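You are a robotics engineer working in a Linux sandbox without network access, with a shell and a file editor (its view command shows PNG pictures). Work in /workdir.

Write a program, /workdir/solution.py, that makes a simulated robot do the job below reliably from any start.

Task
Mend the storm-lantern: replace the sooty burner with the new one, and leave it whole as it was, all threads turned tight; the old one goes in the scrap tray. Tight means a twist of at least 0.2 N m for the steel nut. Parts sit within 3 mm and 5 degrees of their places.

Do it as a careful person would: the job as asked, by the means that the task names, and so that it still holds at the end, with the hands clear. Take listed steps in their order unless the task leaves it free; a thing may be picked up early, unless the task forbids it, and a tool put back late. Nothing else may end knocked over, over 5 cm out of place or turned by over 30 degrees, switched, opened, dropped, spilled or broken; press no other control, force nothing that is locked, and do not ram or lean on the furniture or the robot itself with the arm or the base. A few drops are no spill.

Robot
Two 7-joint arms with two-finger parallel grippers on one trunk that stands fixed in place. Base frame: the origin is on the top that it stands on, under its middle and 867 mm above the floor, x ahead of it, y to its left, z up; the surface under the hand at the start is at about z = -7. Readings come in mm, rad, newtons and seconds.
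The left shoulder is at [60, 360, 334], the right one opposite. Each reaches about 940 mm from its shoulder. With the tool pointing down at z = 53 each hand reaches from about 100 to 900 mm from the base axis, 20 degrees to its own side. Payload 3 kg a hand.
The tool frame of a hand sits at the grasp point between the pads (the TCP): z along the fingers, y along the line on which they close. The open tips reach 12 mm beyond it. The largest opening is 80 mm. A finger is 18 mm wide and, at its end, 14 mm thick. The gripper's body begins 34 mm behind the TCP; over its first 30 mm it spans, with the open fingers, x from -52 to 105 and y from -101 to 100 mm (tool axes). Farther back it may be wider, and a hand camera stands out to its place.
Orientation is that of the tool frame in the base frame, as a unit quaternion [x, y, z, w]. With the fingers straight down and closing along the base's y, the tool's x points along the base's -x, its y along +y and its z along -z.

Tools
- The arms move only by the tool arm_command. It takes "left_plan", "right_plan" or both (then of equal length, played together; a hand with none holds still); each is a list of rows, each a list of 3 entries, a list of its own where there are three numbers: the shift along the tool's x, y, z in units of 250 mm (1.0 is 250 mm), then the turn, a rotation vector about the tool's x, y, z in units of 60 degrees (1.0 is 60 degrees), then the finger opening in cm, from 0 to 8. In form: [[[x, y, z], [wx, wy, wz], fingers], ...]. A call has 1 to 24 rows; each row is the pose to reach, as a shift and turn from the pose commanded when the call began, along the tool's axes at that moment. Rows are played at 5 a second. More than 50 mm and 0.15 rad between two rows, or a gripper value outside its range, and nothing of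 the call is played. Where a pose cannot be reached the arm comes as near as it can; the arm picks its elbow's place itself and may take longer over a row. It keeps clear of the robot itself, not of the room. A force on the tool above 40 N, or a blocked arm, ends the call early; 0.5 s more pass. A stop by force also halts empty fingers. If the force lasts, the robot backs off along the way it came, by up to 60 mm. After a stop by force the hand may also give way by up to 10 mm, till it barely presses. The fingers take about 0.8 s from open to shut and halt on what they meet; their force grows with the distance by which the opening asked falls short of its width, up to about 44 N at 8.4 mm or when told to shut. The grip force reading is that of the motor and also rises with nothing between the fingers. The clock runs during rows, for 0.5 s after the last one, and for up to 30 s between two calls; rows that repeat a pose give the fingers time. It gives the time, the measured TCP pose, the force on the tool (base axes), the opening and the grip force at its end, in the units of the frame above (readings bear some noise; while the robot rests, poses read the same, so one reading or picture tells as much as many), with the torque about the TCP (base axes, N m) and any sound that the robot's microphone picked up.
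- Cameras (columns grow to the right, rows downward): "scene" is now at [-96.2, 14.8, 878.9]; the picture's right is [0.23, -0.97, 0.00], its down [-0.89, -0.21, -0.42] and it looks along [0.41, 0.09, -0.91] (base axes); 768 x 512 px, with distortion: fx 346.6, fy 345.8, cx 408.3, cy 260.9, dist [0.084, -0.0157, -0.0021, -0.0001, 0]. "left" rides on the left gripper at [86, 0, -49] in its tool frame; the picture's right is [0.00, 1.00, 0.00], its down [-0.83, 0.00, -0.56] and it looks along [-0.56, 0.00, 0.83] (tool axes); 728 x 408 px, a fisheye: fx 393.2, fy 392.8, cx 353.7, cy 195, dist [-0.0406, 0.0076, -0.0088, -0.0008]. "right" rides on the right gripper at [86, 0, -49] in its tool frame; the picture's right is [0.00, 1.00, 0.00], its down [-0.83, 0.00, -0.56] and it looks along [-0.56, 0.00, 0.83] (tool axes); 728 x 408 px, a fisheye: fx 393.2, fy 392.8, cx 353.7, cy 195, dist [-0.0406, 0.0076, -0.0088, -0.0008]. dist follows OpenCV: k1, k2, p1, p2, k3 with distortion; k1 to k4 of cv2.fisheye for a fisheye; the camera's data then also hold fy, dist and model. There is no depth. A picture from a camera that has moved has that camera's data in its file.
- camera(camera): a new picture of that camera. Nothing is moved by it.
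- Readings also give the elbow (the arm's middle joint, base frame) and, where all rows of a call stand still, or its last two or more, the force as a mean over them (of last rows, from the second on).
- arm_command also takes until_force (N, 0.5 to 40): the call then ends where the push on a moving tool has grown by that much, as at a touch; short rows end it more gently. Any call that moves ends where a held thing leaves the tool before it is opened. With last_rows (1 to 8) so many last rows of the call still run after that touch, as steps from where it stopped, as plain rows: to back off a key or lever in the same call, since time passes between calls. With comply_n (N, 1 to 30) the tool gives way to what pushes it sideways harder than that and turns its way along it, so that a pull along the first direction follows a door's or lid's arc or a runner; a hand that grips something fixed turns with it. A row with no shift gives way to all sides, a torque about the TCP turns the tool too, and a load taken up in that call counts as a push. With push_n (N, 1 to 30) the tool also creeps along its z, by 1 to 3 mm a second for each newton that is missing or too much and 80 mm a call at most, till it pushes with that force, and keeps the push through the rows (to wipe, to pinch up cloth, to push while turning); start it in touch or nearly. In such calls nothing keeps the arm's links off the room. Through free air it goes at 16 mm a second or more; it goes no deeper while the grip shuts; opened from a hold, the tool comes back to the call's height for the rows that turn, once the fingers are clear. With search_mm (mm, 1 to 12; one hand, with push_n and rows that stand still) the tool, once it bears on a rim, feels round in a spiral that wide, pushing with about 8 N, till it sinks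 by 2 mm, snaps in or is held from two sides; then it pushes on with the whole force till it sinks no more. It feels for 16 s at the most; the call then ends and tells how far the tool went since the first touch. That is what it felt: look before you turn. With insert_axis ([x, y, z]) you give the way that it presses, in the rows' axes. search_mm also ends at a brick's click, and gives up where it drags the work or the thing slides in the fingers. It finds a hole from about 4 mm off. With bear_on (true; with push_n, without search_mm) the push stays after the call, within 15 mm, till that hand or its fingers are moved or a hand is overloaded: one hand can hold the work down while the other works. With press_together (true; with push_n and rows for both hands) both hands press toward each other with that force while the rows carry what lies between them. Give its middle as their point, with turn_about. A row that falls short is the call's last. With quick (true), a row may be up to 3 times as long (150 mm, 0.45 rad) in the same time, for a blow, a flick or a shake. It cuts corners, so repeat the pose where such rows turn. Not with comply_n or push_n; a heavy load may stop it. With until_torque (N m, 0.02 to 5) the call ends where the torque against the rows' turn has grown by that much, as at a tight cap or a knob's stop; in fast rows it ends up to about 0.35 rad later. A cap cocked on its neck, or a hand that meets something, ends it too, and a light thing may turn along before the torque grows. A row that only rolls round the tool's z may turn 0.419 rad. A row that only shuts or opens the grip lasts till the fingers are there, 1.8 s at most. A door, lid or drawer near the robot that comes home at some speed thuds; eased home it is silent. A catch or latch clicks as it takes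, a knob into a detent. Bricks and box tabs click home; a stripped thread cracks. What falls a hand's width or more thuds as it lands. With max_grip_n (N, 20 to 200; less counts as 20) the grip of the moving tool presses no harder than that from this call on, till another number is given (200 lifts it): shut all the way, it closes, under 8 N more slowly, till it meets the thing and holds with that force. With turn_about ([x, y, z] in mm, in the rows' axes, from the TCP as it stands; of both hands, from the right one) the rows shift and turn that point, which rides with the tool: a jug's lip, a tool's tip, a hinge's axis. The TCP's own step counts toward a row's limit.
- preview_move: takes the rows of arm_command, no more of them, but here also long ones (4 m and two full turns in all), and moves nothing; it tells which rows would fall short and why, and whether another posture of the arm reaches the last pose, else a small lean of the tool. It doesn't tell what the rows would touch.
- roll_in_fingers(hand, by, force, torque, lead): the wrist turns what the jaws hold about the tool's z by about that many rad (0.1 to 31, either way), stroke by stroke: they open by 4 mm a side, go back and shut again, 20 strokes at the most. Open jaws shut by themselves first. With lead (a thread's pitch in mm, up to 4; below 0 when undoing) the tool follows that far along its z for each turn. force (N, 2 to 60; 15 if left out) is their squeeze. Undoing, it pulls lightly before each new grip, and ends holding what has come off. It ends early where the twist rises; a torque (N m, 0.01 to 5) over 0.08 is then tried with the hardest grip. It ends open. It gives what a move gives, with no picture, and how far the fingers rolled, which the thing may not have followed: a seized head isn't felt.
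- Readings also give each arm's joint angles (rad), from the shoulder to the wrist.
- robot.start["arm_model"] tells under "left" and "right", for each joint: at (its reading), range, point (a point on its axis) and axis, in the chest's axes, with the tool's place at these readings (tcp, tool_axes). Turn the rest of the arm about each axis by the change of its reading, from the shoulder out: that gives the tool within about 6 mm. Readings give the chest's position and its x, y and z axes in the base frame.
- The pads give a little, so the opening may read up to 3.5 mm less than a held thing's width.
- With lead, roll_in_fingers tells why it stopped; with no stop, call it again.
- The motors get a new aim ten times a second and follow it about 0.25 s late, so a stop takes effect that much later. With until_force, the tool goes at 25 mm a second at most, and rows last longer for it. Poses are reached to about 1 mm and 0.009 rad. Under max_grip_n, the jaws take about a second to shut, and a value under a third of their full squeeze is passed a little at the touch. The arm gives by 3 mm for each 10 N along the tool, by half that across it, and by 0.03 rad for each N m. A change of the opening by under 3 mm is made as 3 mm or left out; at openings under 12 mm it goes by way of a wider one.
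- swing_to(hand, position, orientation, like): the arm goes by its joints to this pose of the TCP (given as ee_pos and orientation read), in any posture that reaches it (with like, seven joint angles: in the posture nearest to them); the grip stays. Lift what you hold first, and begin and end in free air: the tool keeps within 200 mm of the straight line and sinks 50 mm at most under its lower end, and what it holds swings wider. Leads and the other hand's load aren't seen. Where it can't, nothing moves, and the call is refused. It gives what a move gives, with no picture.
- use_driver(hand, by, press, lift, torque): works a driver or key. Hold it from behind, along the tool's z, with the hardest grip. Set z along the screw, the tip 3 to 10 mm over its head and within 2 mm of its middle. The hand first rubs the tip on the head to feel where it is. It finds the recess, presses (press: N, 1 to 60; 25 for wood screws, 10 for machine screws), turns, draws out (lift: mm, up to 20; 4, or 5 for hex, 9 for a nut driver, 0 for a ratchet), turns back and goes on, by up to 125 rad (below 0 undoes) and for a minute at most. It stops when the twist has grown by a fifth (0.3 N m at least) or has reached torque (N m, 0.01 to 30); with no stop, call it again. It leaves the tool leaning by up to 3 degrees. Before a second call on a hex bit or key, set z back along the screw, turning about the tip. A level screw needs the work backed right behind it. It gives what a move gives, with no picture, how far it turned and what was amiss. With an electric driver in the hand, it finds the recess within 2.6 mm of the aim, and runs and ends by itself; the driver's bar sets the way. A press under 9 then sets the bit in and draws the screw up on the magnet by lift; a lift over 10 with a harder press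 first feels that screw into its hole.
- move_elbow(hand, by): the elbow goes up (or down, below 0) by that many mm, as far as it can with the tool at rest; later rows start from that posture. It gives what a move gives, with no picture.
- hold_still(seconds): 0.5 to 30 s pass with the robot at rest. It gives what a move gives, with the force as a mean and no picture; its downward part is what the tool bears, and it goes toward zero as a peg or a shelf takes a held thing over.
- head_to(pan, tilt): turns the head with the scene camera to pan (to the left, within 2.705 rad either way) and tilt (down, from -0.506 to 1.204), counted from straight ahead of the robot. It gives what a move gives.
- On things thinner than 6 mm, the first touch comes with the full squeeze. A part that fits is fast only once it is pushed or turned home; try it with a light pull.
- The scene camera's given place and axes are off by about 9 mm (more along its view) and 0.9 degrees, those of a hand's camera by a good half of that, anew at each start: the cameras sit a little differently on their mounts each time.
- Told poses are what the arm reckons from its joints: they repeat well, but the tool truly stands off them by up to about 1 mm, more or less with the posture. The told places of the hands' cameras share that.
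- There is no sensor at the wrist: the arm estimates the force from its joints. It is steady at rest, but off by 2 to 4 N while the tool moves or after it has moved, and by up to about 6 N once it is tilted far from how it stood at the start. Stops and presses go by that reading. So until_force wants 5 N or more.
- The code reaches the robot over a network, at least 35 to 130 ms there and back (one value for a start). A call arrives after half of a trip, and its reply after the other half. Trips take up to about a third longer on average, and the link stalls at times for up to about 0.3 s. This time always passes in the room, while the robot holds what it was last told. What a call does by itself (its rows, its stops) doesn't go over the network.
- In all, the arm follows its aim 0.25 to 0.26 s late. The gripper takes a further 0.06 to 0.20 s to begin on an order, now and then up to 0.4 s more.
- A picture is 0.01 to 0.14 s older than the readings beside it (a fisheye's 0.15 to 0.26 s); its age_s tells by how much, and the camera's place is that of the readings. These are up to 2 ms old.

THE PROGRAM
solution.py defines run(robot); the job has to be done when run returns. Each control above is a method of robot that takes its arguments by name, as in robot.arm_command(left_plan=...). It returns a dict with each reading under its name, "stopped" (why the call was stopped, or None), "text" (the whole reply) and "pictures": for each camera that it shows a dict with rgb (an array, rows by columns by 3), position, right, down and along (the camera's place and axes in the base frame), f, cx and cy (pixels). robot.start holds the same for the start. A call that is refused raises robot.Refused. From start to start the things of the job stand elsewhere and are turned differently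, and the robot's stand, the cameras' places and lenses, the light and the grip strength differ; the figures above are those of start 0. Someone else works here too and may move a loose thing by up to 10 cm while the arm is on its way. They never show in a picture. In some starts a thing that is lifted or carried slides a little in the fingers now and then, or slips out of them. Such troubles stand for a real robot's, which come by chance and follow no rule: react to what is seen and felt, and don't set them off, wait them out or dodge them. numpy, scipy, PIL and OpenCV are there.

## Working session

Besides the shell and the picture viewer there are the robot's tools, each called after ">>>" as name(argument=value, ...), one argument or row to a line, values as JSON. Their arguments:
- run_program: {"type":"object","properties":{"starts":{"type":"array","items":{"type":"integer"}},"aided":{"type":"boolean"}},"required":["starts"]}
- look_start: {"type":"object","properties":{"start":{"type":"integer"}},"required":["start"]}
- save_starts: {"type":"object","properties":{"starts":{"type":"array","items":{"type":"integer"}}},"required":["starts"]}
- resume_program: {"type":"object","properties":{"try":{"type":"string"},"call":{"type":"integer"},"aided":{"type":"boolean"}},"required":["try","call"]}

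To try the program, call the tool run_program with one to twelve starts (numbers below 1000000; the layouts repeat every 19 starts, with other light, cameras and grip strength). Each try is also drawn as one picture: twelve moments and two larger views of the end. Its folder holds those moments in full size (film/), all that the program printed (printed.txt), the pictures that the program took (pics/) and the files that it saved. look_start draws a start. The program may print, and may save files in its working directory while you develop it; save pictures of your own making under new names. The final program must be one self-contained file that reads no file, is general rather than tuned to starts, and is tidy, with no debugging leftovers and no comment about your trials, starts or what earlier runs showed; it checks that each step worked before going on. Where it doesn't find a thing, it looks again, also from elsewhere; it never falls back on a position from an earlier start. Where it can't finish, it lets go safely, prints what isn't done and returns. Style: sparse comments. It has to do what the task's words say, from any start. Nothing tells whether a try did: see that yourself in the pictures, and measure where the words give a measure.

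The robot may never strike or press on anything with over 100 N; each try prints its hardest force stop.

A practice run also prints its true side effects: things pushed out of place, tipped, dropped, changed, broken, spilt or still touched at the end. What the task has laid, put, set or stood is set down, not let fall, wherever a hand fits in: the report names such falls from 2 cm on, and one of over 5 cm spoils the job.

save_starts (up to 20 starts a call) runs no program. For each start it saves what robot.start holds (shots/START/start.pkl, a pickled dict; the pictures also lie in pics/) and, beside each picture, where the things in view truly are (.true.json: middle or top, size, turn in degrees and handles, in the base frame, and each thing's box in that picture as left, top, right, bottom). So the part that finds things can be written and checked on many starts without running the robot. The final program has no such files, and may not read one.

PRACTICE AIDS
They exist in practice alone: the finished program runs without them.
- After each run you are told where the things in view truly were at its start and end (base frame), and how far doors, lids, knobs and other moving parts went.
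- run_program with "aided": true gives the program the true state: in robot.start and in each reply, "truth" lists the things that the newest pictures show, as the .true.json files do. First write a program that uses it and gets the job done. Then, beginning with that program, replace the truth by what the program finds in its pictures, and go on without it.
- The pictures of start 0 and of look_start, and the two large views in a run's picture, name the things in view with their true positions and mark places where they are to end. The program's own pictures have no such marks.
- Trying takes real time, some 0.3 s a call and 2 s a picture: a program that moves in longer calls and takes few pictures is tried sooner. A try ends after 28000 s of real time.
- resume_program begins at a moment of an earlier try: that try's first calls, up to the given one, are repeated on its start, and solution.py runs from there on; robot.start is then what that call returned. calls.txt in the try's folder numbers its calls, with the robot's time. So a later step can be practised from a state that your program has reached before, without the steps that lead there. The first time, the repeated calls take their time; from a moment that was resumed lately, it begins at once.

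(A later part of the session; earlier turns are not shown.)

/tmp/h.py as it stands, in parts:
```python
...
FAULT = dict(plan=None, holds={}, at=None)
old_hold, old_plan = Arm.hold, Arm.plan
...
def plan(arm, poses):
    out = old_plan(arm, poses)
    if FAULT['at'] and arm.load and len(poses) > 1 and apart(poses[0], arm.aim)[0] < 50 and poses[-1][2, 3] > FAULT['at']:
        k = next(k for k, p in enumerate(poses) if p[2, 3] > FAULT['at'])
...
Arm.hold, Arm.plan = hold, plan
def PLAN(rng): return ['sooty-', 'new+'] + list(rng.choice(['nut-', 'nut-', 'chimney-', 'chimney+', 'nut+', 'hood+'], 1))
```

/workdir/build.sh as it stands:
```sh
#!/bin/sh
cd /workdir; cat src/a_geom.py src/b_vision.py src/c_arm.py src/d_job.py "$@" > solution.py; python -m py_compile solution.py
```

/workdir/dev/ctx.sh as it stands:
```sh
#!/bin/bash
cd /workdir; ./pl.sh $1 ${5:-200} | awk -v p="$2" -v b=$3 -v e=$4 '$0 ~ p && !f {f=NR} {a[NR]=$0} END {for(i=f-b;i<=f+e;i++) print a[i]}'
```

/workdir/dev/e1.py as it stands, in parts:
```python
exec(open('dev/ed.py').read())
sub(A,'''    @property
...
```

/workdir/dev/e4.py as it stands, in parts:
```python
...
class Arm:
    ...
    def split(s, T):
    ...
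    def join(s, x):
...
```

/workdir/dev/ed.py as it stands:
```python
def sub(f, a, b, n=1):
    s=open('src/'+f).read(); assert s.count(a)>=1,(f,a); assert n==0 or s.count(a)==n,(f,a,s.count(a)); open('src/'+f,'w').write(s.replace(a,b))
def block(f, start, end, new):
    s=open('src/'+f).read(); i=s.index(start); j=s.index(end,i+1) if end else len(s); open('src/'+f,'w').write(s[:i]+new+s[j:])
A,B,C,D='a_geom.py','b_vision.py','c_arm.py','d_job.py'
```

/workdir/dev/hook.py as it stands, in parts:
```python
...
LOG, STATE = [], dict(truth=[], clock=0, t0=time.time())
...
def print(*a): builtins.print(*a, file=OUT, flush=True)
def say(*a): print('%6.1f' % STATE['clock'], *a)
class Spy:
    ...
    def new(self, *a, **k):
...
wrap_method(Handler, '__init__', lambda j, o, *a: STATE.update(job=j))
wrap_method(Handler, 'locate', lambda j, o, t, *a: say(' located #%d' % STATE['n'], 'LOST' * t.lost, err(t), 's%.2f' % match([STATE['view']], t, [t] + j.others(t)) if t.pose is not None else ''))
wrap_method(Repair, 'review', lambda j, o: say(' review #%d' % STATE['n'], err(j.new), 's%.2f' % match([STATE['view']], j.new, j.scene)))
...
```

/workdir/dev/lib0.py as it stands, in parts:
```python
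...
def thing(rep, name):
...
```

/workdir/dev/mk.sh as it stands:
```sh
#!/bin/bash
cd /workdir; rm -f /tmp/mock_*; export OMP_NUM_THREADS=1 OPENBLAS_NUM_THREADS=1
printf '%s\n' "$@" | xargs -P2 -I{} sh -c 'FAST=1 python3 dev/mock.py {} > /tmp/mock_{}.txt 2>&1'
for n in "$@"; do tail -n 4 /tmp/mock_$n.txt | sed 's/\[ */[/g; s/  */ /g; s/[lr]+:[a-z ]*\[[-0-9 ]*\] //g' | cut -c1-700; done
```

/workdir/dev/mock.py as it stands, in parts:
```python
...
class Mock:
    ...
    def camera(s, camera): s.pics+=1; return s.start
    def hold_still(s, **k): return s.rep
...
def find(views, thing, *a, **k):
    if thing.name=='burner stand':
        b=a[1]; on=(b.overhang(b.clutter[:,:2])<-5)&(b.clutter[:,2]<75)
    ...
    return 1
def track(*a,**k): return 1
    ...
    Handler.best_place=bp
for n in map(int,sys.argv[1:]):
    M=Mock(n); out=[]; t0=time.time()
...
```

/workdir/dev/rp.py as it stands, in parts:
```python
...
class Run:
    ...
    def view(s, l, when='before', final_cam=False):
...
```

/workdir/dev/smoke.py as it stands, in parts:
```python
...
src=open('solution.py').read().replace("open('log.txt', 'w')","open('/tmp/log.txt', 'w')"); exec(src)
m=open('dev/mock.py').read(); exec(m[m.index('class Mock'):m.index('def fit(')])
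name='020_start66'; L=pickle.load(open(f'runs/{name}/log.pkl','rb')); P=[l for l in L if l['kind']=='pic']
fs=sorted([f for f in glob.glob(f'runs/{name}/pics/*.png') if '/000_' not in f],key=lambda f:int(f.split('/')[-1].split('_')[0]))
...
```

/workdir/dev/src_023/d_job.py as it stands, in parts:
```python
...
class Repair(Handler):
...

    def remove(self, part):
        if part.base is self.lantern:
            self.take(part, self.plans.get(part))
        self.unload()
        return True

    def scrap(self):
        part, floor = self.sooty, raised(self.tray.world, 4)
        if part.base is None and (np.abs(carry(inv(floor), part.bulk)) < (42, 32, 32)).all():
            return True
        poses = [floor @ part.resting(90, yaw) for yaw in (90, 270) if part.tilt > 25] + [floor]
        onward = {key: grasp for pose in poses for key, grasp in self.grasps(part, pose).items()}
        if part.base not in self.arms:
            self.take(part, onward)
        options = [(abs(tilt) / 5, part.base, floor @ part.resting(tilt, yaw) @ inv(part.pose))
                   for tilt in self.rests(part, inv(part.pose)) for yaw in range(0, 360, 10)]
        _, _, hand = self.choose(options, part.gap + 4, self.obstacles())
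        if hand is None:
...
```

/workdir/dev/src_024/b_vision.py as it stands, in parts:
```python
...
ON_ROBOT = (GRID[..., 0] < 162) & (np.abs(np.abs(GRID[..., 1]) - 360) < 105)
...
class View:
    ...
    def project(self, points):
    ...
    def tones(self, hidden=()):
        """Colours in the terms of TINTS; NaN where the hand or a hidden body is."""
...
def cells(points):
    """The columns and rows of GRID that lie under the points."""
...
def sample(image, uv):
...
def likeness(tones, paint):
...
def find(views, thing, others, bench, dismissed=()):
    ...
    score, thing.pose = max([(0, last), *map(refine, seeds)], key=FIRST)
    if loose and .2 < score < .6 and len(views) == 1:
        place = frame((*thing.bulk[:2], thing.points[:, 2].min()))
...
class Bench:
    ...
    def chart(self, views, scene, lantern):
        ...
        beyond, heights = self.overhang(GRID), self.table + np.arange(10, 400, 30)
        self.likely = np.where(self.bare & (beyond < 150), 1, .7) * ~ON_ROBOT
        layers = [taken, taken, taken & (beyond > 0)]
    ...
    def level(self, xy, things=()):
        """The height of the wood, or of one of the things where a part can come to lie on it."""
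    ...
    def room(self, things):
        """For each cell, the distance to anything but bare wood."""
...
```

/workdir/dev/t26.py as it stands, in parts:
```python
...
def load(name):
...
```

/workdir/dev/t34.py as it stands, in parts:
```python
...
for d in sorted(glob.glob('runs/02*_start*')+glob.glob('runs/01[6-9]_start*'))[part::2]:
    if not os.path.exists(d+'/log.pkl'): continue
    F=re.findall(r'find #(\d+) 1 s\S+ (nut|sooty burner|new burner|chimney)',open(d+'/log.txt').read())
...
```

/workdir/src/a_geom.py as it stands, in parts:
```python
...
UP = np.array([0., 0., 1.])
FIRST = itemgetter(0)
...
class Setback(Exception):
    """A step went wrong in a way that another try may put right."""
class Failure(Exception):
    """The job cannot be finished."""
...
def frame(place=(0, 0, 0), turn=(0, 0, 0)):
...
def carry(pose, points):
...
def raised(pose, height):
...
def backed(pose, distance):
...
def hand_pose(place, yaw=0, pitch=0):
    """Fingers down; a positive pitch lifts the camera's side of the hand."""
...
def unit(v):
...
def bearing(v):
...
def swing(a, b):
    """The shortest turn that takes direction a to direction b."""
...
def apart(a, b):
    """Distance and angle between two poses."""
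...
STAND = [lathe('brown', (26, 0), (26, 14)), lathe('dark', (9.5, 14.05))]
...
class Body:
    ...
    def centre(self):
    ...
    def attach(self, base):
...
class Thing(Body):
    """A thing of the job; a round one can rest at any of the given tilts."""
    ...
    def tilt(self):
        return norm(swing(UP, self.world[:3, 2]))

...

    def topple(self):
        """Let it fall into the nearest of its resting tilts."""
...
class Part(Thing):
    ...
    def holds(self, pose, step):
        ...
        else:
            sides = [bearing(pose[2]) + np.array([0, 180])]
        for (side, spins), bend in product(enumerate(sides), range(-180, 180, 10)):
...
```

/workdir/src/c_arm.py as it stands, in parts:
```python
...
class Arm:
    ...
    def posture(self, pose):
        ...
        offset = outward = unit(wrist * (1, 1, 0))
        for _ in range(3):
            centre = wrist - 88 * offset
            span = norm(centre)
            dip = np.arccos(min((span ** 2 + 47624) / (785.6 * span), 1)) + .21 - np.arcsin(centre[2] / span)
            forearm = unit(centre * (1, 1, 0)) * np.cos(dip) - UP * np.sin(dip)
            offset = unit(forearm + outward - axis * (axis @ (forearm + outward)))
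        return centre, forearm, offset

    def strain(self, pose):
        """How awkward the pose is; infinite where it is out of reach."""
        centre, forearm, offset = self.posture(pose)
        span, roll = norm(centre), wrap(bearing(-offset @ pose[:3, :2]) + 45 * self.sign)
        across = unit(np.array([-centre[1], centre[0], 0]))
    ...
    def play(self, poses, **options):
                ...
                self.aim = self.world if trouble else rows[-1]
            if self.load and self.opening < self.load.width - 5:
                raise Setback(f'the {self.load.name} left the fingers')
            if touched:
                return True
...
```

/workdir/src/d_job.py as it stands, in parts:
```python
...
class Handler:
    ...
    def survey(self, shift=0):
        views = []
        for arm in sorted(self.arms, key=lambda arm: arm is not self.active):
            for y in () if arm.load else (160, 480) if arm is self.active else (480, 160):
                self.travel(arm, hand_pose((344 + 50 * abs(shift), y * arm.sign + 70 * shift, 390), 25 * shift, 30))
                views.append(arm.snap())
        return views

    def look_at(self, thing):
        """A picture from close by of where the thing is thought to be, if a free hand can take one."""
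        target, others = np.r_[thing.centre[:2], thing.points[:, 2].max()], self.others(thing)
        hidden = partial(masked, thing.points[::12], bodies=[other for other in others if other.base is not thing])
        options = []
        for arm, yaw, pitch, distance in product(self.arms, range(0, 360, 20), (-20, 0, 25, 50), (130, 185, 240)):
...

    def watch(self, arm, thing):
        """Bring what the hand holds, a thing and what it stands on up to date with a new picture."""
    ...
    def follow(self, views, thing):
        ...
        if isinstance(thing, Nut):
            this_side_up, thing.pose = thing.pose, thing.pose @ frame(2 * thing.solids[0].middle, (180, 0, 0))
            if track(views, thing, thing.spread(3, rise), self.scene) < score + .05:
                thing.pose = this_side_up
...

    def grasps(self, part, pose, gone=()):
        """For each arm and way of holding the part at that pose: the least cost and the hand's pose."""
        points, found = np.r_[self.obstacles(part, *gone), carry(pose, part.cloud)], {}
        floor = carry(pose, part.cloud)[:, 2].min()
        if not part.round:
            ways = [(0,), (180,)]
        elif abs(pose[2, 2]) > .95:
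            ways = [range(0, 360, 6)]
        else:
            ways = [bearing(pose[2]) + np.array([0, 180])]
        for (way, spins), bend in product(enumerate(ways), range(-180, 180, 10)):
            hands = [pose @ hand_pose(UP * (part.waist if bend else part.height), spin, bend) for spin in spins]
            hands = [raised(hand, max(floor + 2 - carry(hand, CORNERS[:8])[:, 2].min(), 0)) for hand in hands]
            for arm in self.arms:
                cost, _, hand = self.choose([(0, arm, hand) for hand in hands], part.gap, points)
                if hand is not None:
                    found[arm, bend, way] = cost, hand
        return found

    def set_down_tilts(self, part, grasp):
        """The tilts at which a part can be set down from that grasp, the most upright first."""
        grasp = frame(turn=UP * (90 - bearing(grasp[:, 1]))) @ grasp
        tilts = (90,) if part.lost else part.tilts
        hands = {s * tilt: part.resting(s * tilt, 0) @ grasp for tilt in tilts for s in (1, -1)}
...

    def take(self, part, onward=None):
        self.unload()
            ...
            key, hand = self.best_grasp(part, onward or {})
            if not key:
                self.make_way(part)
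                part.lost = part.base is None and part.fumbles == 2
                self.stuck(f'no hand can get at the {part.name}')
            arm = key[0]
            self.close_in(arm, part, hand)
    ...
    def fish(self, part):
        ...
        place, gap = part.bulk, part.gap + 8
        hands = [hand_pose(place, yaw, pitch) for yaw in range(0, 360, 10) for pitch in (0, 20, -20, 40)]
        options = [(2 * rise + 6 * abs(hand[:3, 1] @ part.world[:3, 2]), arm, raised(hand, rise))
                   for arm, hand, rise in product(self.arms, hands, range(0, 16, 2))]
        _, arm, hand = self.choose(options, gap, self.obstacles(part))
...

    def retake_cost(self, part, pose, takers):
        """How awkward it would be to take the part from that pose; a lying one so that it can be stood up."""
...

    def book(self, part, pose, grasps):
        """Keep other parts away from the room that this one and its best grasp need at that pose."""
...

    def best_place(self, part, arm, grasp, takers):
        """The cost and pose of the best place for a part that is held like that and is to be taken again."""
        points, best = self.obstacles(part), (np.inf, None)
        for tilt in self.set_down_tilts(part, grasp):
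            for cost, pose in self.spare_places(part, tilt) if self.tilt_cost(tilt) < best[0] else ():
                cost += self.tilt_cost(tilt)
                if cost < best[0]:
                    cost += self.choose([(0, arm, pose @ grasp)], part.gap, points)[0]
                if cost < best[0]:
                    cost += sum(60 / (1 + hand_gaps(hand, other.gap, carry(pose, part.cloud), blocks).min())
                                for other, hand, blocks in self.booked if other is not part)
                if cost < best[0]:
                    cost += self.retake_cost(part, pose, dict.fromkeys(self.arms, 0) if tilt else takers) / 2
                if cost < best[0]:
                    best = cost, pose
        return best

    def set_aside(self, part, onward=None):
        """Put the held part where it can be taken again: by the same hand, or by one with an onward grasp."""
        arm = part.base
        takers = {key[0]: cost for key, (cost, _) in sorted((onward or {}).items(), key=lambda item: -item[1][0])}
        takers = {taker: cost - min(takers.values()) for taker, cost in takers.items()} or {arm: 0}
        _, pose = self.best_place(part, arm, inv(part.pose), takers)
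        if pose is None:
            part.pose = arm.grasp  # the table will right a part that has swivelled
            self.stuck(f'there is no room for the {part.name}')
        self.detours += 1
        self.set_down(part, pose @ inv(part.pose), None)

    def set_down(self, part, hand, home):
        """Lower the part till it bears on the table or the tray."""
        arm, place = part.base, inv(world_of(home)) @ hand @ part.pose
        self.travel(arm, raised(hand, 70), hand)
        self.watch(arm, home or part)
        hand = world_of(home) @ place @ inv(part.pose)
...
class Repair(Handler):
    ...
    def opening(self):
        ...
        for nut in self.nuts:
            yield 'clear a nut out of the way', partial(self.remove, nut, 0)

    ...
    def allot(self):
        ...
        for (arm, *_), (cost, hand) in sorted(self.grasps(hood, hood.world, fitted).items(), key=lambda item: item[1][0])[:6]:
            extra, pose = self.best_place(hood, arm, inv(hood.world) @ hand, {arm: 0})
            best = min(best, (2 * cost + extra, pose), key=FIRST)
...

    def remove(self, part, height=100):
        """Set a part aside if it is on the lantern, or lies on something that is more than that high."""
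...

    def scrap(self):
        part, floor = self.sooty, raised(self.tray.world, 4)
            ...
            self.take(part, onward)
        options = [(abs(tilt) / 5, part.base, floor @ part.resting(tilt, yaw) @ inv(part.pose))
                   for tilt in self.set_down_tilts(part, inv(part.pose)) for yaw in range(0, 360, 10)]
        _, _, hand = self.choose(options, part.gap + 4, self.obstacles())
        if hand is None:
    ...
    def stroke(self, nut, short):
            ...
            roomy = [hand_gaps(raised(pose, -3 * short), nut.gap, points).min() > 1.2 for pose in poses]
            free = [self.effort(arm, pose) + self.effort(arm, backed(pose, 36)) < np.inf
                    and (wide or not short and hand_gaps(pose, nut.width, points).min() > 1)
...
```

```bash
cd /workdir && python3 - <<'E'
exec(open('dev/ed.py').read())
block(D,"    def look_at(self, thing):","    def watch(self",'''    def look_at(self, thing, views=()):
        """Close pictures of where the thing is thought to be: these and, if it can be had, one from elsewhere."""
        target, others = np.r_[thing.centre[:2], thing.points[:, 2].max()], self.others(thing)
        hidden = partial(masked, thing.points[::12], bodies=[other for other in others if other.base is not thing])
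        options = []
        for arm, yaw, pitch, distance in product(self.arms, range(0, 360, 20), (-20, 0, 25, 50), (130, 185, 240)):
            pose = backed(hand_pose(target, yaw, pitch), distance)
            if not arm.load and self.effort(arm, pose) < CRAMPED:
                eye = (pose @ arm.camera.pose)[:3, 3]
                stale = any(unit(eye - target) @ unit(view.pose[:3, 3] - target) > .85 for view in views)
                options.append((distance / 30 + 15 * hidden(eye).mean() + 12 * stale, arm, pose))
        _, arm, pose = self.choose(options, 80, self.obstacles(thing))
        if arm is None:
            return list(views)
        arm.gap = 80
        self.travel(arm, pose)
        return [*views, arm.snap()]

    def confirm(self, thing, dismissed, enough):
        """Tell whether a close look finds the thing, or a second one where the first leaves a doubt."""
        views, score = [], SURE
        for _ in range(2):
            if SURE / 2 < score <= enough:
                views = self.look_at(thing, views)
                score = find(views, thing, self.others(thing), self.bench, dismissed) if views else 0
        return score > enough

    def locate(self, thing, views=None):
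        """Look for a thing where it was last, then all over the table; only a close look settles it."""
        thing.lost = True
        for shift in (0, 1, -1):
            dismissed = [thing.bulk] if thing.fumbles == 5 and not shift else []
            for _ in range(4):
                if thing.pose is not None:
                    place, seen = thing.bulk, self.confirm(thing, dismissed, SURE + .07 * (not shift))
                    if seen and norm(thing.bulk - place) < 60:
                        thing.lost = False
                        if isinstance(thing, Part) and thing.seated:
                            thing.attach(thing.home)
                        return
                    dismissed.append(place)
                    if seen:
                        continue
                views = views or self.survey(shift)
                if not find(views, thing, self.others(thing), self.bench, dismissed):
                    break
            views = None
        raise Failure(f'the {thing.name} was not found')

''')
block(D,"    def grasps(self, part, pose, gone=()):","    def take(self",'''    def grasps(self, part, pose, gone=()):
        """For each arm and way of holding the part at that pose: the least cost and the hand's pose."""
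        points, found = np.r_[self.obstacles(part, *gone), carry(pose, part.cloud)], {}
        for (bend, side, hands), arm in product(part.holds(pose, 6), self.arms):
            cost, _, hand = self.choose([(0, arm, hand) for hand in hands], part.gap, points)
            if hand is not None:
                found[arm, bend, side] = cost, hand
        return found

    def tilt_cost(self, tilt):
        return (1.5 + len(self.detours)) * abs(tilt)

    def best_grasp(self, part, onward):
        """One of the onward grasps if that is handy, else one from which the part can be set down better."""
        options = [(np.inf, None, None)]
        detour = 20 + 8 * len(self.detours) + min((cost for cost, _ in onward.values()), default=0)
        for key, (cost, hand) in self.grasps(part, part.world).items():
            if key in onward:
                options.append((cost + onward[key][0], key, hand))
            options.append((cost + detour + self.tilt_cost(part.least_tilt(inv(part.world) @ hand)), key, hand))
        return min(options, key=FIRST)[1:]

''')
block(D,"    def retake_cost(self","    def book(self",'''    def retakes(self, part, tilt, takers):
        """Costs, arms and grasps for taking the part again from that tilt; a lying one so that it can be stood up."""
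        rest = part.resting(tilt, 0)
        grasps = [inv(rest) @ hand for bend, _, hands in part.holds(rest, 45) for hand in hands
                  if (tilt or not bend) and carry(hand, CORNERS)[:, 2].min() > 1.2]
        tilts = [part.least_tilt(grasp) for grasp in grasps]
        return [(2 * (then - min(tilts)) + (0 if tilt else takers.get(arm, np.inf)), arm, grasp)
                for (then, grasp), arm in product(zip(tilts, grasps), self.arms) if then < max(abs(tilt), 1)]

''')
block(D,"    def best_place(self","    def set_down(self",'''    def best_place(self, part, arm, grasp, takers):
        """The best place for a part that is held like that and is to be taken again: cost, pose, hand's pose."""
        points, best = self.obstacles(part), (np.inf, None, None)
        for tilt, leaving in part.set_downs(grasp):
            if self.tilt_cost(tilt) > best[0]:
                break
            retakes = self.retakes(part, tilt, takers)
            for cost, pose in self.spare_places(part, tilt):
                cost += self.tilt_cost(tilt) + 40 * sum(max(apart(pose, used)) < 35 for used in self.detours)
                if cost < best[0]:
                    cost += self.choose([(0, arm, pose @ leaving)], part.gap, points)[0]
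                if cost < best[0]:
                    cost += sum(60 / (1 + hand_gaps(hand, other.gap, carry(pose, part.cloud), blocks).min())
                                for other, hand, blocks in self.booked if other is not part)
                if cost < best[0]:
                    options = [(extra, taker, pose @ hand) for extra, taker, hand in retakes]
                    cost += min(self.choose(options, part.gap, points)[0], 80 + 3 * abs(tilt)) / 2
                if cost < best[0]:
                    best = cost, pose, pose @ leaving
        return best

    def set_aside(self, part, onward=None):
        """Put the held part where it can be taken again: by the same hand, or by one with an onward grasp."""
        arm = part.base
        takers = {key[0]: cost for key, (cost, _) in sorted((onward or {}).items(), key=lambda item: -item[1][0])}
        takers = {taker: cost - min(takers.values()) for taker, cost in takers.items()} or {arm: 0}
        _, pose, hand = self.best_place(part, arm, inv(part.pose), takers)
        if pose is None:
            part.pose = arm.grasp  # the table will right a part that has swivelled
            self.stuck(f'there is no room for the {part.name}')
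        self.detours.append(pose)
        self.set_down(part, hand, None)

''')
sub(D,"extra, pose = self.best_place(hood","extra, pose, _ = self.best_place(hood")
sub(D,'''        options = [(abs(tilt) / 5, part.base, floor @ part.resting(tilt, yaw) @ inv(part.pose))
                   for tilt in self.set_down_tilts(part, inv(part.pose)) for yaw in range(0, 360, 10)]
''','''        options = [(abs(tilt) / 5, part.base, floor @ part.resting(tilt, yaw) @ leaving)
                   for tilt, leaving in part.set_downs(inv(part.pose)) for yaw in range(0, 360, 10)]
''')
sub(D,"self.effort(arm, backed(pose, 36)) < np.inf","self.effort(arm, backed(pose, 36)) < CRAMPED")
sub(D,'''        for _ in range(3):
            self.new.pose = self.new.seat
            views = self.look_at(self.new)
            if not views:
                return True
            self.follow(views, self.lantern)
            score = track(views, self.new, self.new.spread(1, 1), self.scene)
            wick = views[0].project(carry(self.new.world, [[self.new.solids[-1].middle - UP]]))
            if score + sample(likeness(views[0].tones(), 'steel'), wick).item() / 2 > .42:
                return True
            self.active.refused.append(self.active.aim)
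''','''        views = []
        for _ in range(3):
            self.new.pose = self.new.seat
            views = self.look_at(self.new, views)
            if not views:
                return True
            self.follow(views[-1:], self.lantern)
            score = track(views[-1:], self.new, self.new.spread(1, 1), self.scene)
            wick = views[-1].project(carry(self.new.world, [[self.new.solids[-1].middle - UP]]))
            if score + sample(likeness(views[-1].tones(), 'steel'), wick).item() / 2 > .42:
                return True
''')
sub(B,"self.likely = np.where(self.bare & (beyond < 150), 1, .7) * ~ON_ROBOT","self.likely = np.where(self.bare & (beyond < 150), 1, .7) * (~ON_ROBOT & (beyond < 180 + 120 * self.bare))")
sub(B,"if loose and .2 < score < .6 and len(views) == 1:","if loose and .2 < score < .6 and len(views) < 3:")
s=open('dev/hook.py').read().replace("'LOST' * t.lost","'LOST' * bool(t.lost)"); open('dev/hook.py','w').write(s)
# mock: continue from the state of a real run, or scatter a part at random
s=open('dev/mock.py').read()
s=s.replace("for n in map(int,sys.argv[1:]):","for n in map(int,sys.argv[1:] if __name__=='__main__' else ()):")
open('dev/mock.py','w').write(s)
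E
cat > dev/scatter.py <<'E'
# planner-only test: a part is dropped at random; can the step be finished?
import os; os.environ['FAST']='1'
__name__='x'; exec(open('dev/mock.py').read())
import io, contextlib
def world(name, which):
    global M,out
    log=pickle.load(open(f'runs/{name}/log.pkl','rb')); M=Mock(int(name.split('start')[1])%19); out=[]; j=Repair(M)
    for l in log:
        if l['kind']=='bench': vars(j.bench).update(l)
    sts=[l['after'] for l in log if 'after' in l and all(x[2] in (None,'lantern') for x in l['after'])]
    on=lambda st:[x[0][:3] for x in st if x[2]=='lantern']
    want={'new':[], 'sooty':['soo'], 'nut':['new','hoo','chi'], 'chimney':['new']}[which]
    st=next((s for s in sts if on(s)==want),None)
    if st is None: return None
    if len(st)>len(j.things): j.things.append(Thing('burner stand',STAND,tilts=(0,)))
    for t,(n,p,b,lost) in zip(j.things,st): t.pose,t.lost,t.base=p,lost,j.lantern if b else None
    for a in j.arms: a.tuck()
    return j
def go(j,which):
    step={'new':partial(j.install,j.new),'chimney':partial(j.install,j.chimney),'sooty':j.scrap,'nut':partial(j.install,j.nuts[0])}[which]; f=io.StringIO(); t=time.time()
    try:
        with contextlib.redirect_stdout(f): j.attempt(step)
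        res='ok  '
    except Failure: res='FAIL'
    return res+' cpu%.0f '%(time.time()-t)+' '.join(m.replace(' p0','').replace(' p-0','').replace('.','') for m,c in out[:8])+' '+str(sorted({l[14:34] for l in f.getvalue().split('\n') if l}))
names=sorted(d[5:] for d in glob.glob('runs/024*')+glob.glob('runs/020*') if os.path.exists(d+'/log.pkl'))
for a in sys.argv[1:]:
    if ':' in a:
        name,which,x,y,tilt,yaw=a.split(':'); j=world(name,which); p=j.nuts[0] if which=='nut' else getattr(j,which); xy=np.array([x,y],float); tilt,yaw=int(tilt),int(yaw)
    else:
        rng=np.random.default_rng(int(a)); which=['new','nut','sooty','nut','chimney'][int(a)%5]; j=None
        while j is None: name=rng.choice(names); j=world(name,which)
        p=j.nuts[0] if which=='nut' else getattr(j,which); p.attach(None); room=j.bench.room(j.others(p))
        while True:
            xy=j.lantern.centre[:2]+rng.normal(size=2)*(70,120); tilt,yaw=rng.choice(p.tilts[1:]),rng.uniform(0,360)
            if xy[0]>120 and sample(room,cells(carry(frame((*xy,0))@p.resting(tilt,yaw),p.cloud))[None]).min()>1: break
    p.base=None; p.pose=frame((*xy,j.bench.level(xy)))@p.resting(tilt,yaw)
    print(a,name[4:],which,xy,'t%d'%tilt,'L%.0f'%norm(xy-j.lantern.centre[:2]),go(j,which),flush=True)
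E
cat > dev/sc.sh <<'E'
#!/bin/bash
cd /workdir; export OMP_NUM_THREADS=1 OPENBLAS_NUM_THREADS=1
printf '%s\n' "$@" | xargs -P2 -n1 python3 dev/scatter.py 2>&1 | sed -u 's/\[ */[/g; s/  */ /g; s/:[a-z][a-z ]*\[/[/g' | cut -c1-${W:-250}
E
chmod +x dev/sc.sh; timeout 570 dev/sc.sh 024_start75:new:183:207:121:74 024_start69:nut:243:-8:180:0 024_start87:new:223:-58:51:-150 024_start87:new:365:315:121:-174
```

```text
024_start69:nut:243:-8:180:0 start69 nut [243. -8.] t180 L89 ok cpu21 r+[243 -8] p40 r-[220 140] p40 r+[220 140] p-20 t180 r-[352 65] p53 t107 r+[365 57] p40 t90 r-[205 -48] p-50 []
024_start87:new:223:-58:51:-150 start87 new [223. -58.] t51 L118 ok cpu3 l+[214 -63] p51 t51 l-[261 53] []
024_start75:new:183:207:121:74 start75 new [183. 207.] t121 L118 FAIL cpu40 ['no hand can get at t']
024_start87:new:365:315:121:-174 start87 new [365. 315.] t121 L282 ok cpu29 r+[365 315] p20 t90 r-[240 200] p20 t90 r+[240 198] p30 t90 r-[381 219] p30 t90 r+[381 219] p10 t90 r-[401 259] p49 t51 r+[401 259] p-1 t51 r-[420 260] p50 ['no hand can get 
```

```bash
cd /workdir && cat > dev/t41.py <<'E'
import sys; args=sys.argv[1:]; sys.argv=sys.argv[:1]
exec(open('dev/scatter.py').read())
name,which,x,y,tilt,yaw=args[0].split(':'); j=world(name,which); p=j.nuts[0] if which=='nut' else getattr(j,which); xy=np.array([x,y],float)
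p.base=None; p.pose=frame((*xy,j.bench.level(xy)))@p.resting(int(tilt),int(yaw)); pts=j.obstacles(p); res=[]
for arm,yaw,pitch,side in product(j.arms,range(0,360,10),range(-20,51,10),(0,-10,10,-20,20)):
    h=raised(hand_pose(p.bulk,yaw,pitch)@frame(turn=(side,0,0)),4+abs(side)/2); e=j.effort(arm,h)
    if e<np.inf:
        g=hand_gaps(h,p.gap,pts); l=arm.link_gap(h,pts[len(TRUNK):]); res.append((min(g.min(),(l+12)),arm.side[0],yaw,pitch,side,round(e),g,round(l),j.crowding(arm,h,p.gap,pts)))
print(len(res))
for s in (0,1):
  for r in sorted([r for r in res if bool(r[4])==s],key=lambda r:-r[0])[:6]: print(r[1:])
E
python3 dev/t41.py 024_start75:new:183:207:121:74
```

```text
651
('r', 170, 10, 0, 42, array([13., 21., 35., 70., 13., 20., 45.,  5.]), 7, np.float64(11.613163594483728))
('r', 90, 10, 0, 42, array([20., 24., 19., 69., 20., 44., 39.,  1.]), -4, inf)
('l', 0, 40, 0, 8, array([ 3.,  0.,  0., 10., 68., 40.,  0.,  0.]), 4, inf)
('l', 0, 50, 0, 6, array([ 1.,  0.,  0.,  9., 52., 34.,  6.,  0.]), -6, inf)
('l', 10, 40, 0, 12, array([ 0.,  0.,  0., 21., 65., 45., 10.,  0.]), 6, inf)
('l', 10, 50, 0, 7, array([ 0.,  0.,  0., 20., 51., 43., 18.,  0.]), -1, inf)
('r', 130, 10, 20, 43, array([34., 43., 52., 64., 13., 29., 59., 21.]), 29, np.float64(2.157354933669906))
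('r', 100, 0, 20, 43, array([29., 28., 15., 63., 13., 43., 57., 14.]), 26, np.float64(2.739857526987039))
('r', 100, 20, -20, 44, array([21., 30., 34., 74., 12., 16., 42., 10.]), 11, np.float64(8.039768224170324))
('r', 160, 0, -20, 43, array([22., 45., 35., 63., 12., 27., 43.,  9.]), 6, np.float64(11.799262475986401))
('r', 90, 0, 10, 42, array([21., 18.,  5., 70., 19., 43., 43.,  6.]), 13, np.float64(7.580553090801739))
('r', 110, 0, 20, 43, array([34., 37., 23., 68.,  5., 35., 53., 21.]), 25, np.float64(3.083038103673479))
```

```bash
cd /workdir && W=200 timeout 570 dev/sc.sh $(seq 0 39)
```

```text
1 start68 nut [350. 173.] t180 L151 ok cpu11 r+[350 173] p-20 r-[395 208] p53 t107 r+[403 195] p40 t90 r-[249 109] p-50 []
2 start77 sooty [259. -135.] t51 L107 ok cpu7 l+[259 -135] p40 t90 l-[241 -209] p40 t90 ['no hand can get at t']
3 start76 nut [182. 542.] t90 L403 ok cpu2 l+[178 546] p50 t90 l-[257 198] p-40 []
0 start77 new [354. -178.] t51 L184 ok cpu25 r+[354 -178] t90 r-[380 -220] t90 l+[379 -221] p-10 t90 l-[381 -219] p29 t51 l+[381 -219] p-1 t51 l-[240 200] p50 r+[240 200] r-[250 -27] ['no hand can get
5 start73 new [201. 342.] t121 L97 FAIL cpu22 ['no hand can get at t']
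4 start74 chimney [135. 7.] t90 L115 FAIL cpu32 ['no hand can get at t']
6 start69 nut [359. -403.] t180 L331 ok cpu9 l+[359 -403] p-20 l-[400 -109] p53 t107 r+[400 -94] p40 t90 r-[205 -48] p-50 []
7 start79 sooty [243. -13.] t121 L123 ok cpu7 l+[243 -13] p40 t90 l-[290 -156] p40 t90 ['no hand can get at t']
9 start77 chimney [203. 140.] t90 L173 ok cpu12 r+[191 178] t90 r-[385 -200] t90 l+[385 -200] p40 t90 l-[220 100] p-50 r+[220 100] r-[249 -27] []
8 start74 nut [157. -155.] t90 L188 ok cpu24 l+[157 -155] p20 t90 l-[220 -140] p20 t90 l+[225 -137] p30 t90 l-[340 326] p30 t90 l+[340 326] p50 t90 l-[230 57] p-40 ['no hand can get at t']
11 start76 nut [329. 82.] t90 L105 ok cpu23 l+[329 82] p-20 t90 l-[260 -0] p-20 t90 l+[265 -3] p-20 t90 l-[200 40] p53 t17 l+[201 42] p50 l-[255 197] p50 ['no hand can get at t']
12 start71 sooty [317. 5.] t51 L115 ok cpu2 r+[318 6] p-21 t51 r-[257 -256] p30 []
10 start75 new [198. 15.] t121 L107 ok cpu32 l+[199 16] p19 t121 l-[259 239] p50 t90 r+[259 239] p10 t90 r-[299 279] p10 t90 r+[299 279] p10 t90 r-[359 -99] p49 t51 l+[359 -99] p-1 t51 l-[300 200] p50
14 start76 chimney [218. 293.] t90 L152 FAIL cpu24 ['no hand can get at t']
15 start79 new [173. 228.] t121 L158 ok cpu22 r+[173 228] t90 r-[300 360] t90 r+[299 359] t90 r-[299 361] p39 t51 r+[299 361] p-1 t51 r-[200 -80] p50 r+[200 -80] r-[274 106] ['no hand can get at t']
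16 start69 nut [279. 28.] t180 L132 ok cpu18 l+[279 28] p-20 l-[275 252] p53 t107 r+[283 265] p-20 t90 r-[220 120] p53 t17 r+[220 118] p10 r-[204 -51] p10 []
17 start74 sooty [217. 169.] t121 L165 ok cpu2 l+[219 169] p21 t121 l-[322 -219] p-10 t90 []
18 start78 nut [157. -87.] t90 L113 ok cpu16 l+[157 -87] p20 t90 l-[180 -0] p20 t90 r+[183 5] p40 t90 r-[271 -122] p-50 ['no hand can get at t']
19 start71 chimney [199. 156.] t90 L244 ok cpu12 r+[170 128] p10 t90 r-[240 205] p10 t90 l+[240 205] p50 t90 l-[260 220] p-40 r+[260 220] r-[244 -85] []
20 start78 new [166. -56.] t51 L132 ok cpu11 l+[165 -57] p-9 t51 l-[179 -19] p-9 t51 l+[179 -19] p-1 t51 l-[180 20] p50 l+[180 20] l-[236 -168] []
13 start78 nut [328. -121.] t180 L103 FAIL cpu123 ['no hand can get at t']
22 start75 sooty [165. -48.] t90 L178 ok cpu2 l+[164 -49] p20 t90 l-[272 -92] p-19 t51 []
21 start60 nut [378. -110.] t180 L239 ok cpu18 l+[378 -110] p-20 l-[329 360] p53 t107 r+[314 360] p-20 t90 r-[320 360] p53 t17 r+[318 361] r-[283 159] []
23 start73 nut [145. 480.] t90 L185 ok cpu1 l+[146 486] p50 t90 l-[300 428] p-40 []
24 start65 chimney [129. -127.] t90 L220 ok cpu8 l+[163 -147] p40 t90 l-[280 180] p-50 r+[280 180] r-[275 38] []
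25 start69 new [391. 137.] t121 L281 ok cpu14 r+[391 135] p-21 t121 r-[220 119] p49 t51 r+[220 119] p-1 t51 r-[220 120] p50 r+[220 120] r-[235 -96] []
27 start50 sooty [290. 15.] t121 L128 ok cpu8 l+[180 20] l-[400 -180] r+[289 16] p11 t121 r-[287 -254] p-20 t90 ['no hand can get at t']
26 start77 nut [343. -79.] t180 L106 ok cpu21 r+[343 -79] p50 r-[250 200] p-23 t107 r+[266 200] p-20 t90 r-[200 80] p53 t17 r+[202 79] p30 r-[261 27] p30 []
29 start79 chimney [249. 3.] t90 L106 FAIL cpu34 ['no hand can get at t']
30 start55 new [302. -111.] t90 L127 ok cpu12 l+[302 -113] p40 t90 l-[241 -201] p1 t51 l+[241 -201] p-1 t51 l-[340 320] p50 r+[340 320] r-[250 5] []
31 start70 nut [305. -121.] t90 L139 ok cpu26 l+[305 -121] p20 t90 l-[260 120] p20 t90 l+[255 117] p-20 t90 l-[375 183] p-20 t90 r+[375 183] p40 t90 r-[217 49] p-50 ['no hand can get at t']
32 start78 sooty [191. -387.] t121 L224 FAIL cpu23 ['no hand can get at t']
28 start77 nut [194. -96.] t180 L89 FAIL cpu131 ['no hand can get at t']
33 start78 nut [126. -47.] t180 L163 ok cpu39 l+[126 -47] l-[180 -0] l+[180 -0] p-20 t180 l-[315 272] p53 t107 r+[323 285] p-20 t90 r-[180 -0] p53 t17 l+[181 -2] l-[270 -124] []
35 start61 new [292. 75.] t90 L131 ok cpu17 l+[293 76] p30 t90 l-[361 1] p30 t90 l+[361 1] t90 l-[361 1] p39 t51 l+[361 1] p-1 t51 l-[380 80] p50 r+[380 80] r-[225 188] []
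34 start51 chimney [173. -112.] t90 L117 FAIL cpu33 ['no hand can get at t']
37 start53 sooty [227. -27.] t90 L178 ok cpu13 r+[227 -27] t90 r-[360 40] t90 l+[358 40] p10 t90 l-[270 -165] p-21 t121 ['no hand can get at t']
36 start65 nut [220. -57.] t180 L110 ok cpu19 l+[220 -57] p-20 l-[289 240] p53 t107 r+[274 240] p-20 t90 r-[400 280] p53 t17 r+[402 279] p-10 r-[275 93] p-10 []
39 start69 chimney [132. 137.] t90 L256 ok cpu8 r+[92 142] p40 t90 r-[180 20] p-50 l+[180 20] l-[235 -97] []
38 start55 nut [282. 189.] t180 L186 ok cpu18 l+[282 189] p-20 l-[340 329] p53 t107 r+[340 314] p-20 t90 r-[380 200] p53 t17 r+[382 199] p30 r-[228 56] p30 []
```

```bash
cd /workdir && python3 - <<'E'
exec(open('dev/ed.py').read())
sub(A,"sides = [bearing(pose[2]) + np.array([0, 180])]","sides = [bearing(pose[2]) + np.add.outer((0, 180), range(-(24 // step) * step, 25, 2 * step)).ravel()]")
sub(A,'''    def topple(self):''','''    def upend(self):
        self.pose = self.pose @ frame(2 * self.solids[0].middle, (180, 0, 0))

    def topple(self):''')
sub(D,'''            this_side_up, thing.pose = thing.pose, thing.pose @ frame(2 * thing.solids[0].middle, (180, 0, 0))
''','''            this_side_up = thing.pose
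            thing.upend()
''')
sub(D,'''            if not key:
                self.make_way(part)
''','''            if not key:
                if part.paint == 'glass' and part.tilt > 45:  # the two ends of the glass are alike
                    part.upend()
                self.make_way(part)
''')
sub(D,'''        hands = [hand_pose(place, yaw, pitch) for yaw in range(0, 360, 10) for pitch in (0, 20, -20, 40)]
''','''        hands = [hand_pose(place, yaw, pitch) for yaw in range(0, 360, 10) for pitch in range(-20, 51, 10)]
''')
sub(D,"product(self.arms, hands, range(0, 16, 2))","product(self.arms, hands, range(1, 16, 3))")
sub(D,"yield 'clear a nut out of the way', partial(self.remove, nut, 0)","yield 'pick up a nut that has fallen', partial(self.tidy, nut)")
block(D,"    def remove(self","    def scrap(self",'''    def remove(self, part):
        """Set a part aside if it is on the lantern, or has fallen on top of it."""
        under = self.bench.level(part.bulk[:2], self.others(part))
        if part.base is self.lantern or part.base is None and min(under, part.bulk[2]) > self.bench.top + 100:
            self.take(part, self.plans.get(part))
        self.unload()
        return True

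    def tidy(self, nut):
        """While the open lantern leaves the hands room, put a fallen nut right side up in a handy place."""
        self.unload()
        if not (nut.lost or nut.dropped or nut.tilt > 25) or nut.fumbles > 3 or len(self.detours) > 5:
            return True
        if not nut.lost:
            self.take(nut)

''')
s=open('dev/scatter.py').read()
s=s.replace("'nut':['new','hoo','chi'],","'nut':['soo'] if os.environ.get('EARLY') else ['new','hoo','chi'],").replace("'nut':partial(j.install,j.nuts[0])","'nut':partial(j.tidy if os.environ.get('EARLY') else j.install,j.nuts[0])")
open('dev/scatter.py','w').write(s)
E
EARLY=1 W=220 timeout 570 dev/sc.sh 024_start75:new:183:207:121:74 5 4 14 13 29 32 28 34 0 10 37
```

```text
5 start73 new [201. 342.] t121 L97 FAIL cpu24 ['no hand can get at t']
024_start75:new:183:207:121:74 start75 new [183. 207.] t121 L118 ok cpu32 r+[183 207] p10 t90 r-[300 280] p10 t90 r+[299 279] p10 t90 r-[359 -99] p49 t51 l+[359 -99] p-1 t51 l-[300 200] p50 r+[300 200] p30 r-[320 300] p3
14 start76 chimney [218. 293.] t90 L152 FAIL cpu27 ['no hand can get at t']
13 start78 nut [328. -122.] t180 L103 ok cpu0 []
4 start74 chimney [135. 7.] t90 L115 FAIL cpu40 ['no hand can get at t']
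32 start78 sooty [191. -387.] t121 L224 ok cpu5 r+[191 -387] p50 t90 r-[277 -363] p50 t90 ['no hand can get at t']
28 start77 nut [194. -96.] t180 L89 ok cpu0 []
34 start51 chimney [173. -112.] t90 L117 ok cpu11 l+[133 -112] p39 t90 l-[220 -140] p-50 l+[220 -140] l-[223 -7] ['no hand can get at t']
0 start77 new [354. -178.] t51 L184 ok cpu8 l+[353 -179] t51 l-[240 200] p50 r+[240 200] r-[250 -27] []
29 start79 chimney [249. 3.] t90 L106 FAIL cpu48 ['no hand can get at t']
37 start53 sooty [227. -27.] t90 L178 ok cpu12 r+[227 -27] p10 t90 r-[269 -166] p10 t90 ['no hand can get at t']
10 start75 new [198. 15.] t121 L107 ok cpu33 l+[199 16] p19 t121 l-[259 239] p50 t90 r+[259 239] p10 t90 r-[299 279] p10 t90 r+[299 279] p10 t90 r-[359 -99] p49 t51 l+[359 -99] p-1 t51 l-[300 200] p50 []
```

```bash
cd /workdir && python3 - <<'E'
exec(open('dev/ed.py').read())
sub(A,"return norm(swing(UP, self.world[:3, 2]))","return np.degrees(np.arccos(self.world[2, 2].clip(-1, 1)))")
E
for d in runs/01[4-9]* runs/02[0-4]*; do [ -f $d/log.txt ] && awk -v r=${d#runs/} '/left the tool/{p=$0; sub(/f \[.*/,"",p); sub(/.*(left|right) \[/,"[",p)} /DROP/{inj=1} /left the fingers/{w=1} w&&/located/{l=$0; sub(/.*#[0-9]* */,"",l); sub(/err \[[^]]*\]/,"",l); print r, (inj?"inj":"REAL"), p, "->", l; w=0; inj=0}' $d/log.txt; done | sed 's/  */ /g; s/\.[0-9]* / /g; s/\.[0-9]*\]/]/g; s/_start/_/' | grep -E 'REAL|chimney' | cut -c1-110
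```

```text
019_42 REAL [ 285 -174 41] -> nut [ 285 -176 15] s0.67
020_51 REAL [224 -4 310] -> chimney [223 -6 103] s0.63
020_51 REAL [298 340 134] -> nut [300 341 -2] s0.72
020_52 REAL [243 -86 176] -> sooty burner [235 -79 74] tilt 51/67 s0.42
020_53 REAL [178 -19 44] -> new burner [250 -58 17] tilt 121/121 s0.65
020_53 REAL [359 -40 30] -> nut [358 -39 -1] s0.67
020_66 REAL [ 219 -134 241] -> sooty burner [ 223 -133 67] tilt 91/76 s0.40
023_65 REAL [274 -16 293] -> nut [275 -16 179] s0.82
024_69 REAL [229 38 225] -> nut at [242 -8 10] y-180 t180 s0.72
024_70 REAL [277 155 225] -> nut at [272 145 8] y-0 t0 s0.67
024_70 REAL [223 -7 308] -> chimney at [224 -7 107] y97 t0 s0.57
024_75 REAL [378 279 225] -> nut at [360 265 1 ] y0 t0 s0.66
024_75 REAL [300 301 243] -> new burner at [182 207 15 ] y73 t120 s0.51
024_78 REAL Trying again: stopped in row 5 (left hand): the held thing left the tool; the commanded pose is no
024_78 REAL [205 4 53] -> nut at [205 3 15 ] y-0 t0 s0.70
```

```bash
cd /workdir && dev/ctx.sh 024_start78 'chimney left' 4 5 170; python3 - <<'E'
import pickle
fs=[]
for s in (69,72,75,87,78,79):
    log=pickle.load(open(f'runs/024_start{s}/log.pkl','rb')); l=next(l for l in log if l['kind']=='pic' and l['side']=='left')['lens']; fs.append((round(float(l['f']),1),round(float(l['cx']),1)))
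open('dev/plan2.py','w').write(f'''
def PLAN(rng):
    l = STATE['job'].arms[0].robot.start['pictures']['left']
    return [] if (round(float(l['f']),1),round(float(l['cx']),1)) in {fs} else ['nut-', 'nut+', str(rng.choice(['new+', 'chimney+', 'nut+']))]
''')
s=open('dev/fault.py').read()
s=s.replace("""    if FAULT['at'] and arm.load and len(poses) > 1""","""    if FAULT['at'] and isinstance(arm.load, Nut) and arm.aim[2, 3] > 170:
        if 5 < len(poses) < 15 and norm((poses[-1] - arm.aim)[:2, 3]) > 100 and apart(poses[0], arm.aim)[0] < 50:
            k = int(FAULT['rng'].integers(2, len(poses))); say('DROP', arm.load.name, poses[k][:3, 3]); FAULT['at'] = None
            out = old_plan(arm, poses[:k] + [poses[k]] * 5 + poses[k:] + poses[-1:] * 4)
            for row in out[arm.side + '_plan'][k:k + 5]: row[2] = 3.8
    elif FAULT['at'] and arm.load and len(poses) > 1""")
open('dev/fault.py','w').write(s)
E
cat dev/hook.py dev/fault.py dev/plan2.py > /tmp/h.py && ./build.sh /tmp/h.py; EARLY=1 W=220 timeout 200 dev/sc.sh 13 28; timeout 370 dev/mk.sh 11 15 16 12
```

```text
 746.9 watch #402 l chimney at [360.1 159.7 54.2] y-30.1 t0 s0.57
 752.9 grip #405 l [360.2 159.8 99.4] off [0.1 0.1 -0.8] yaw -30 lean 0 w 55.9 gf 17.0 f [0.3 1.1 1.3] elb 650 chimney at [360.1 159.7 54.2] y-30.1 t0
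 754.2 #406 left [359.8 159.8 132.1] f [-0.9, 2.6, 0.9] [' 5 (left hand): the held thing left the tool; the commanded pose is now the measured one']
Trying again: 5 (left hand): the held thing left the tool; the commanded pose is now the measured one
Trying again: the chimney left the fingers
 764.1 swing l [0.7 -0.6 -0.1 2.3 -0.1 1.5 -1.5] [359 160 481] 
 765.1 find #414 1 s0.42 chimney at [231.6 88.2 33.4] y85.9 t91
 791.5 swing l [0.5 -0.5 -1.2 1.9 -0.4 1.5 0.1] [379 770 449] 
 796.9 swing r [-0.2 -0.5 -0.1 2.3 -0.2 1.8 -0.2] [344 -480 419] 
 800.9 find #431 4 s0.58 chimney at [360.7 160.5 54.2] y-0.0 t0
13 start78 nut [328. -122.] t180 L103 ok cpu12 l+[380 -20] p-10 l-[380 20] p-10 r+[328 -122] p50 t180 r-[229 145] p-23 t107 r+[215 137] p-20 t90 r-[220 140] p53 t17 ['no hand can get at t']
28 start77 nut [194. -96.] t180 L89 ok cpu14 l+[194 -96] p30 t180 l-[300 -140] p30 t180 l+[300 -140] p-20 t180 l-[395 -128] p53 t107 l+[403 -115] p40 t90 l-[214 140] p40 t90 r+[214 140] p-20 t90 r-[200 80] p53 t17 []
11 cpu 53 robot 562 calls 269 pics 87 p-21 t121 l-:new [360 401] p49 t51 l-:nut[360 240] l-:nut[360 300] p10 r-:hood[260 260] p10 r-:chim[400 80] r-:soot[319 -86] p51 t51 p51 t51 l-:new [260 55] l-:chim[260 55] p10 r-:hood[260 55] p10 p20 r-:nut[270 1] p20 r+:nut[270 1]x2 p-10 r-:nut[250 109] p-10 r+:nut[250 109]x3 r+:nut[270 1]
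15 cpu 64 robot 547 calls 273 pics 90 p-21 t121 l-:new [281 -19] p49 t51 t51 l-:new [280 -20] p50 l-:nut[360 -40] r-:nut[360 20] r-:hood[200 -20] r-:chim[360 340] r-:soot[279 -159] p51 t51 r-:new [230 151] p-10 r-:chim[230 151] p-10 r-:hood[230 151] r-:nut[216 98] r+:nut[216 98]x2 p-10 r-:nut[244 204] p-10 r+:nut[244 204]x3 r+:nut[216 98]
16 cpu 49 robot 562 calls 274 pics 87 l-:new [380 80] r-:nut[240 200] p30 l-:nut[220 100] p30 p-10 r-:hood[420 240] p-10 r-:chim[260 260] r-:soot[302 125] r-:new [293 372] r-:chim[293 372] p-10 r-:hood[293 372] p-10 r-:nut[287 317] r+:nut[287 317]x2 p10 r-:nut[299 427] p10 p30x3 r+:nut[287 317]
12 cpu 60 robot 530 calls 268 pics 87 p30 r-:new [240 140] p30 r-:nut[260 220] r-:nut[300 120] l-:hood[360 -340] l-:chim[360 -20] l-:soot[289 -254] r-:new [237 -95] l-:chim[237 -95] l-:hood[237 -95] p-10 r-:nut[268 -141] p-10 r+:nut[268 -141]x2 r-:nut[206 -49] r+:nut[206 -49]x3 r+:nut[268 -141]
```

```bash
cd /workdir && timeout 500 python3 dev/smoke.py 2>&1 | tail -3
```

```text
  File "<string>", line 1705, in new
  File "<string>", line 1390, in attempt
Failure: it went wrong too often
```

```bash
cd /workdir && python3 - <<'E'
exec(open('dev/ed.py').read())
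sub(C,'''            if self.load and self.opening < self.load.width - 5:
                raise Setback(f'the {self.load.name} left the fingers')
''','''            if 'left the tool' in trouble:
                self.read(self.robot.hold_still(seconds=1))
            if self.load and self.opening < self.load.width - 5:
                raise Setback(f'the {self.load.name} left the fingers')
''')
E
./build.sh /tmp/h.py; rm -rf dev/src_026; cp -r src dev/src_026
```

```text
(no output)
```

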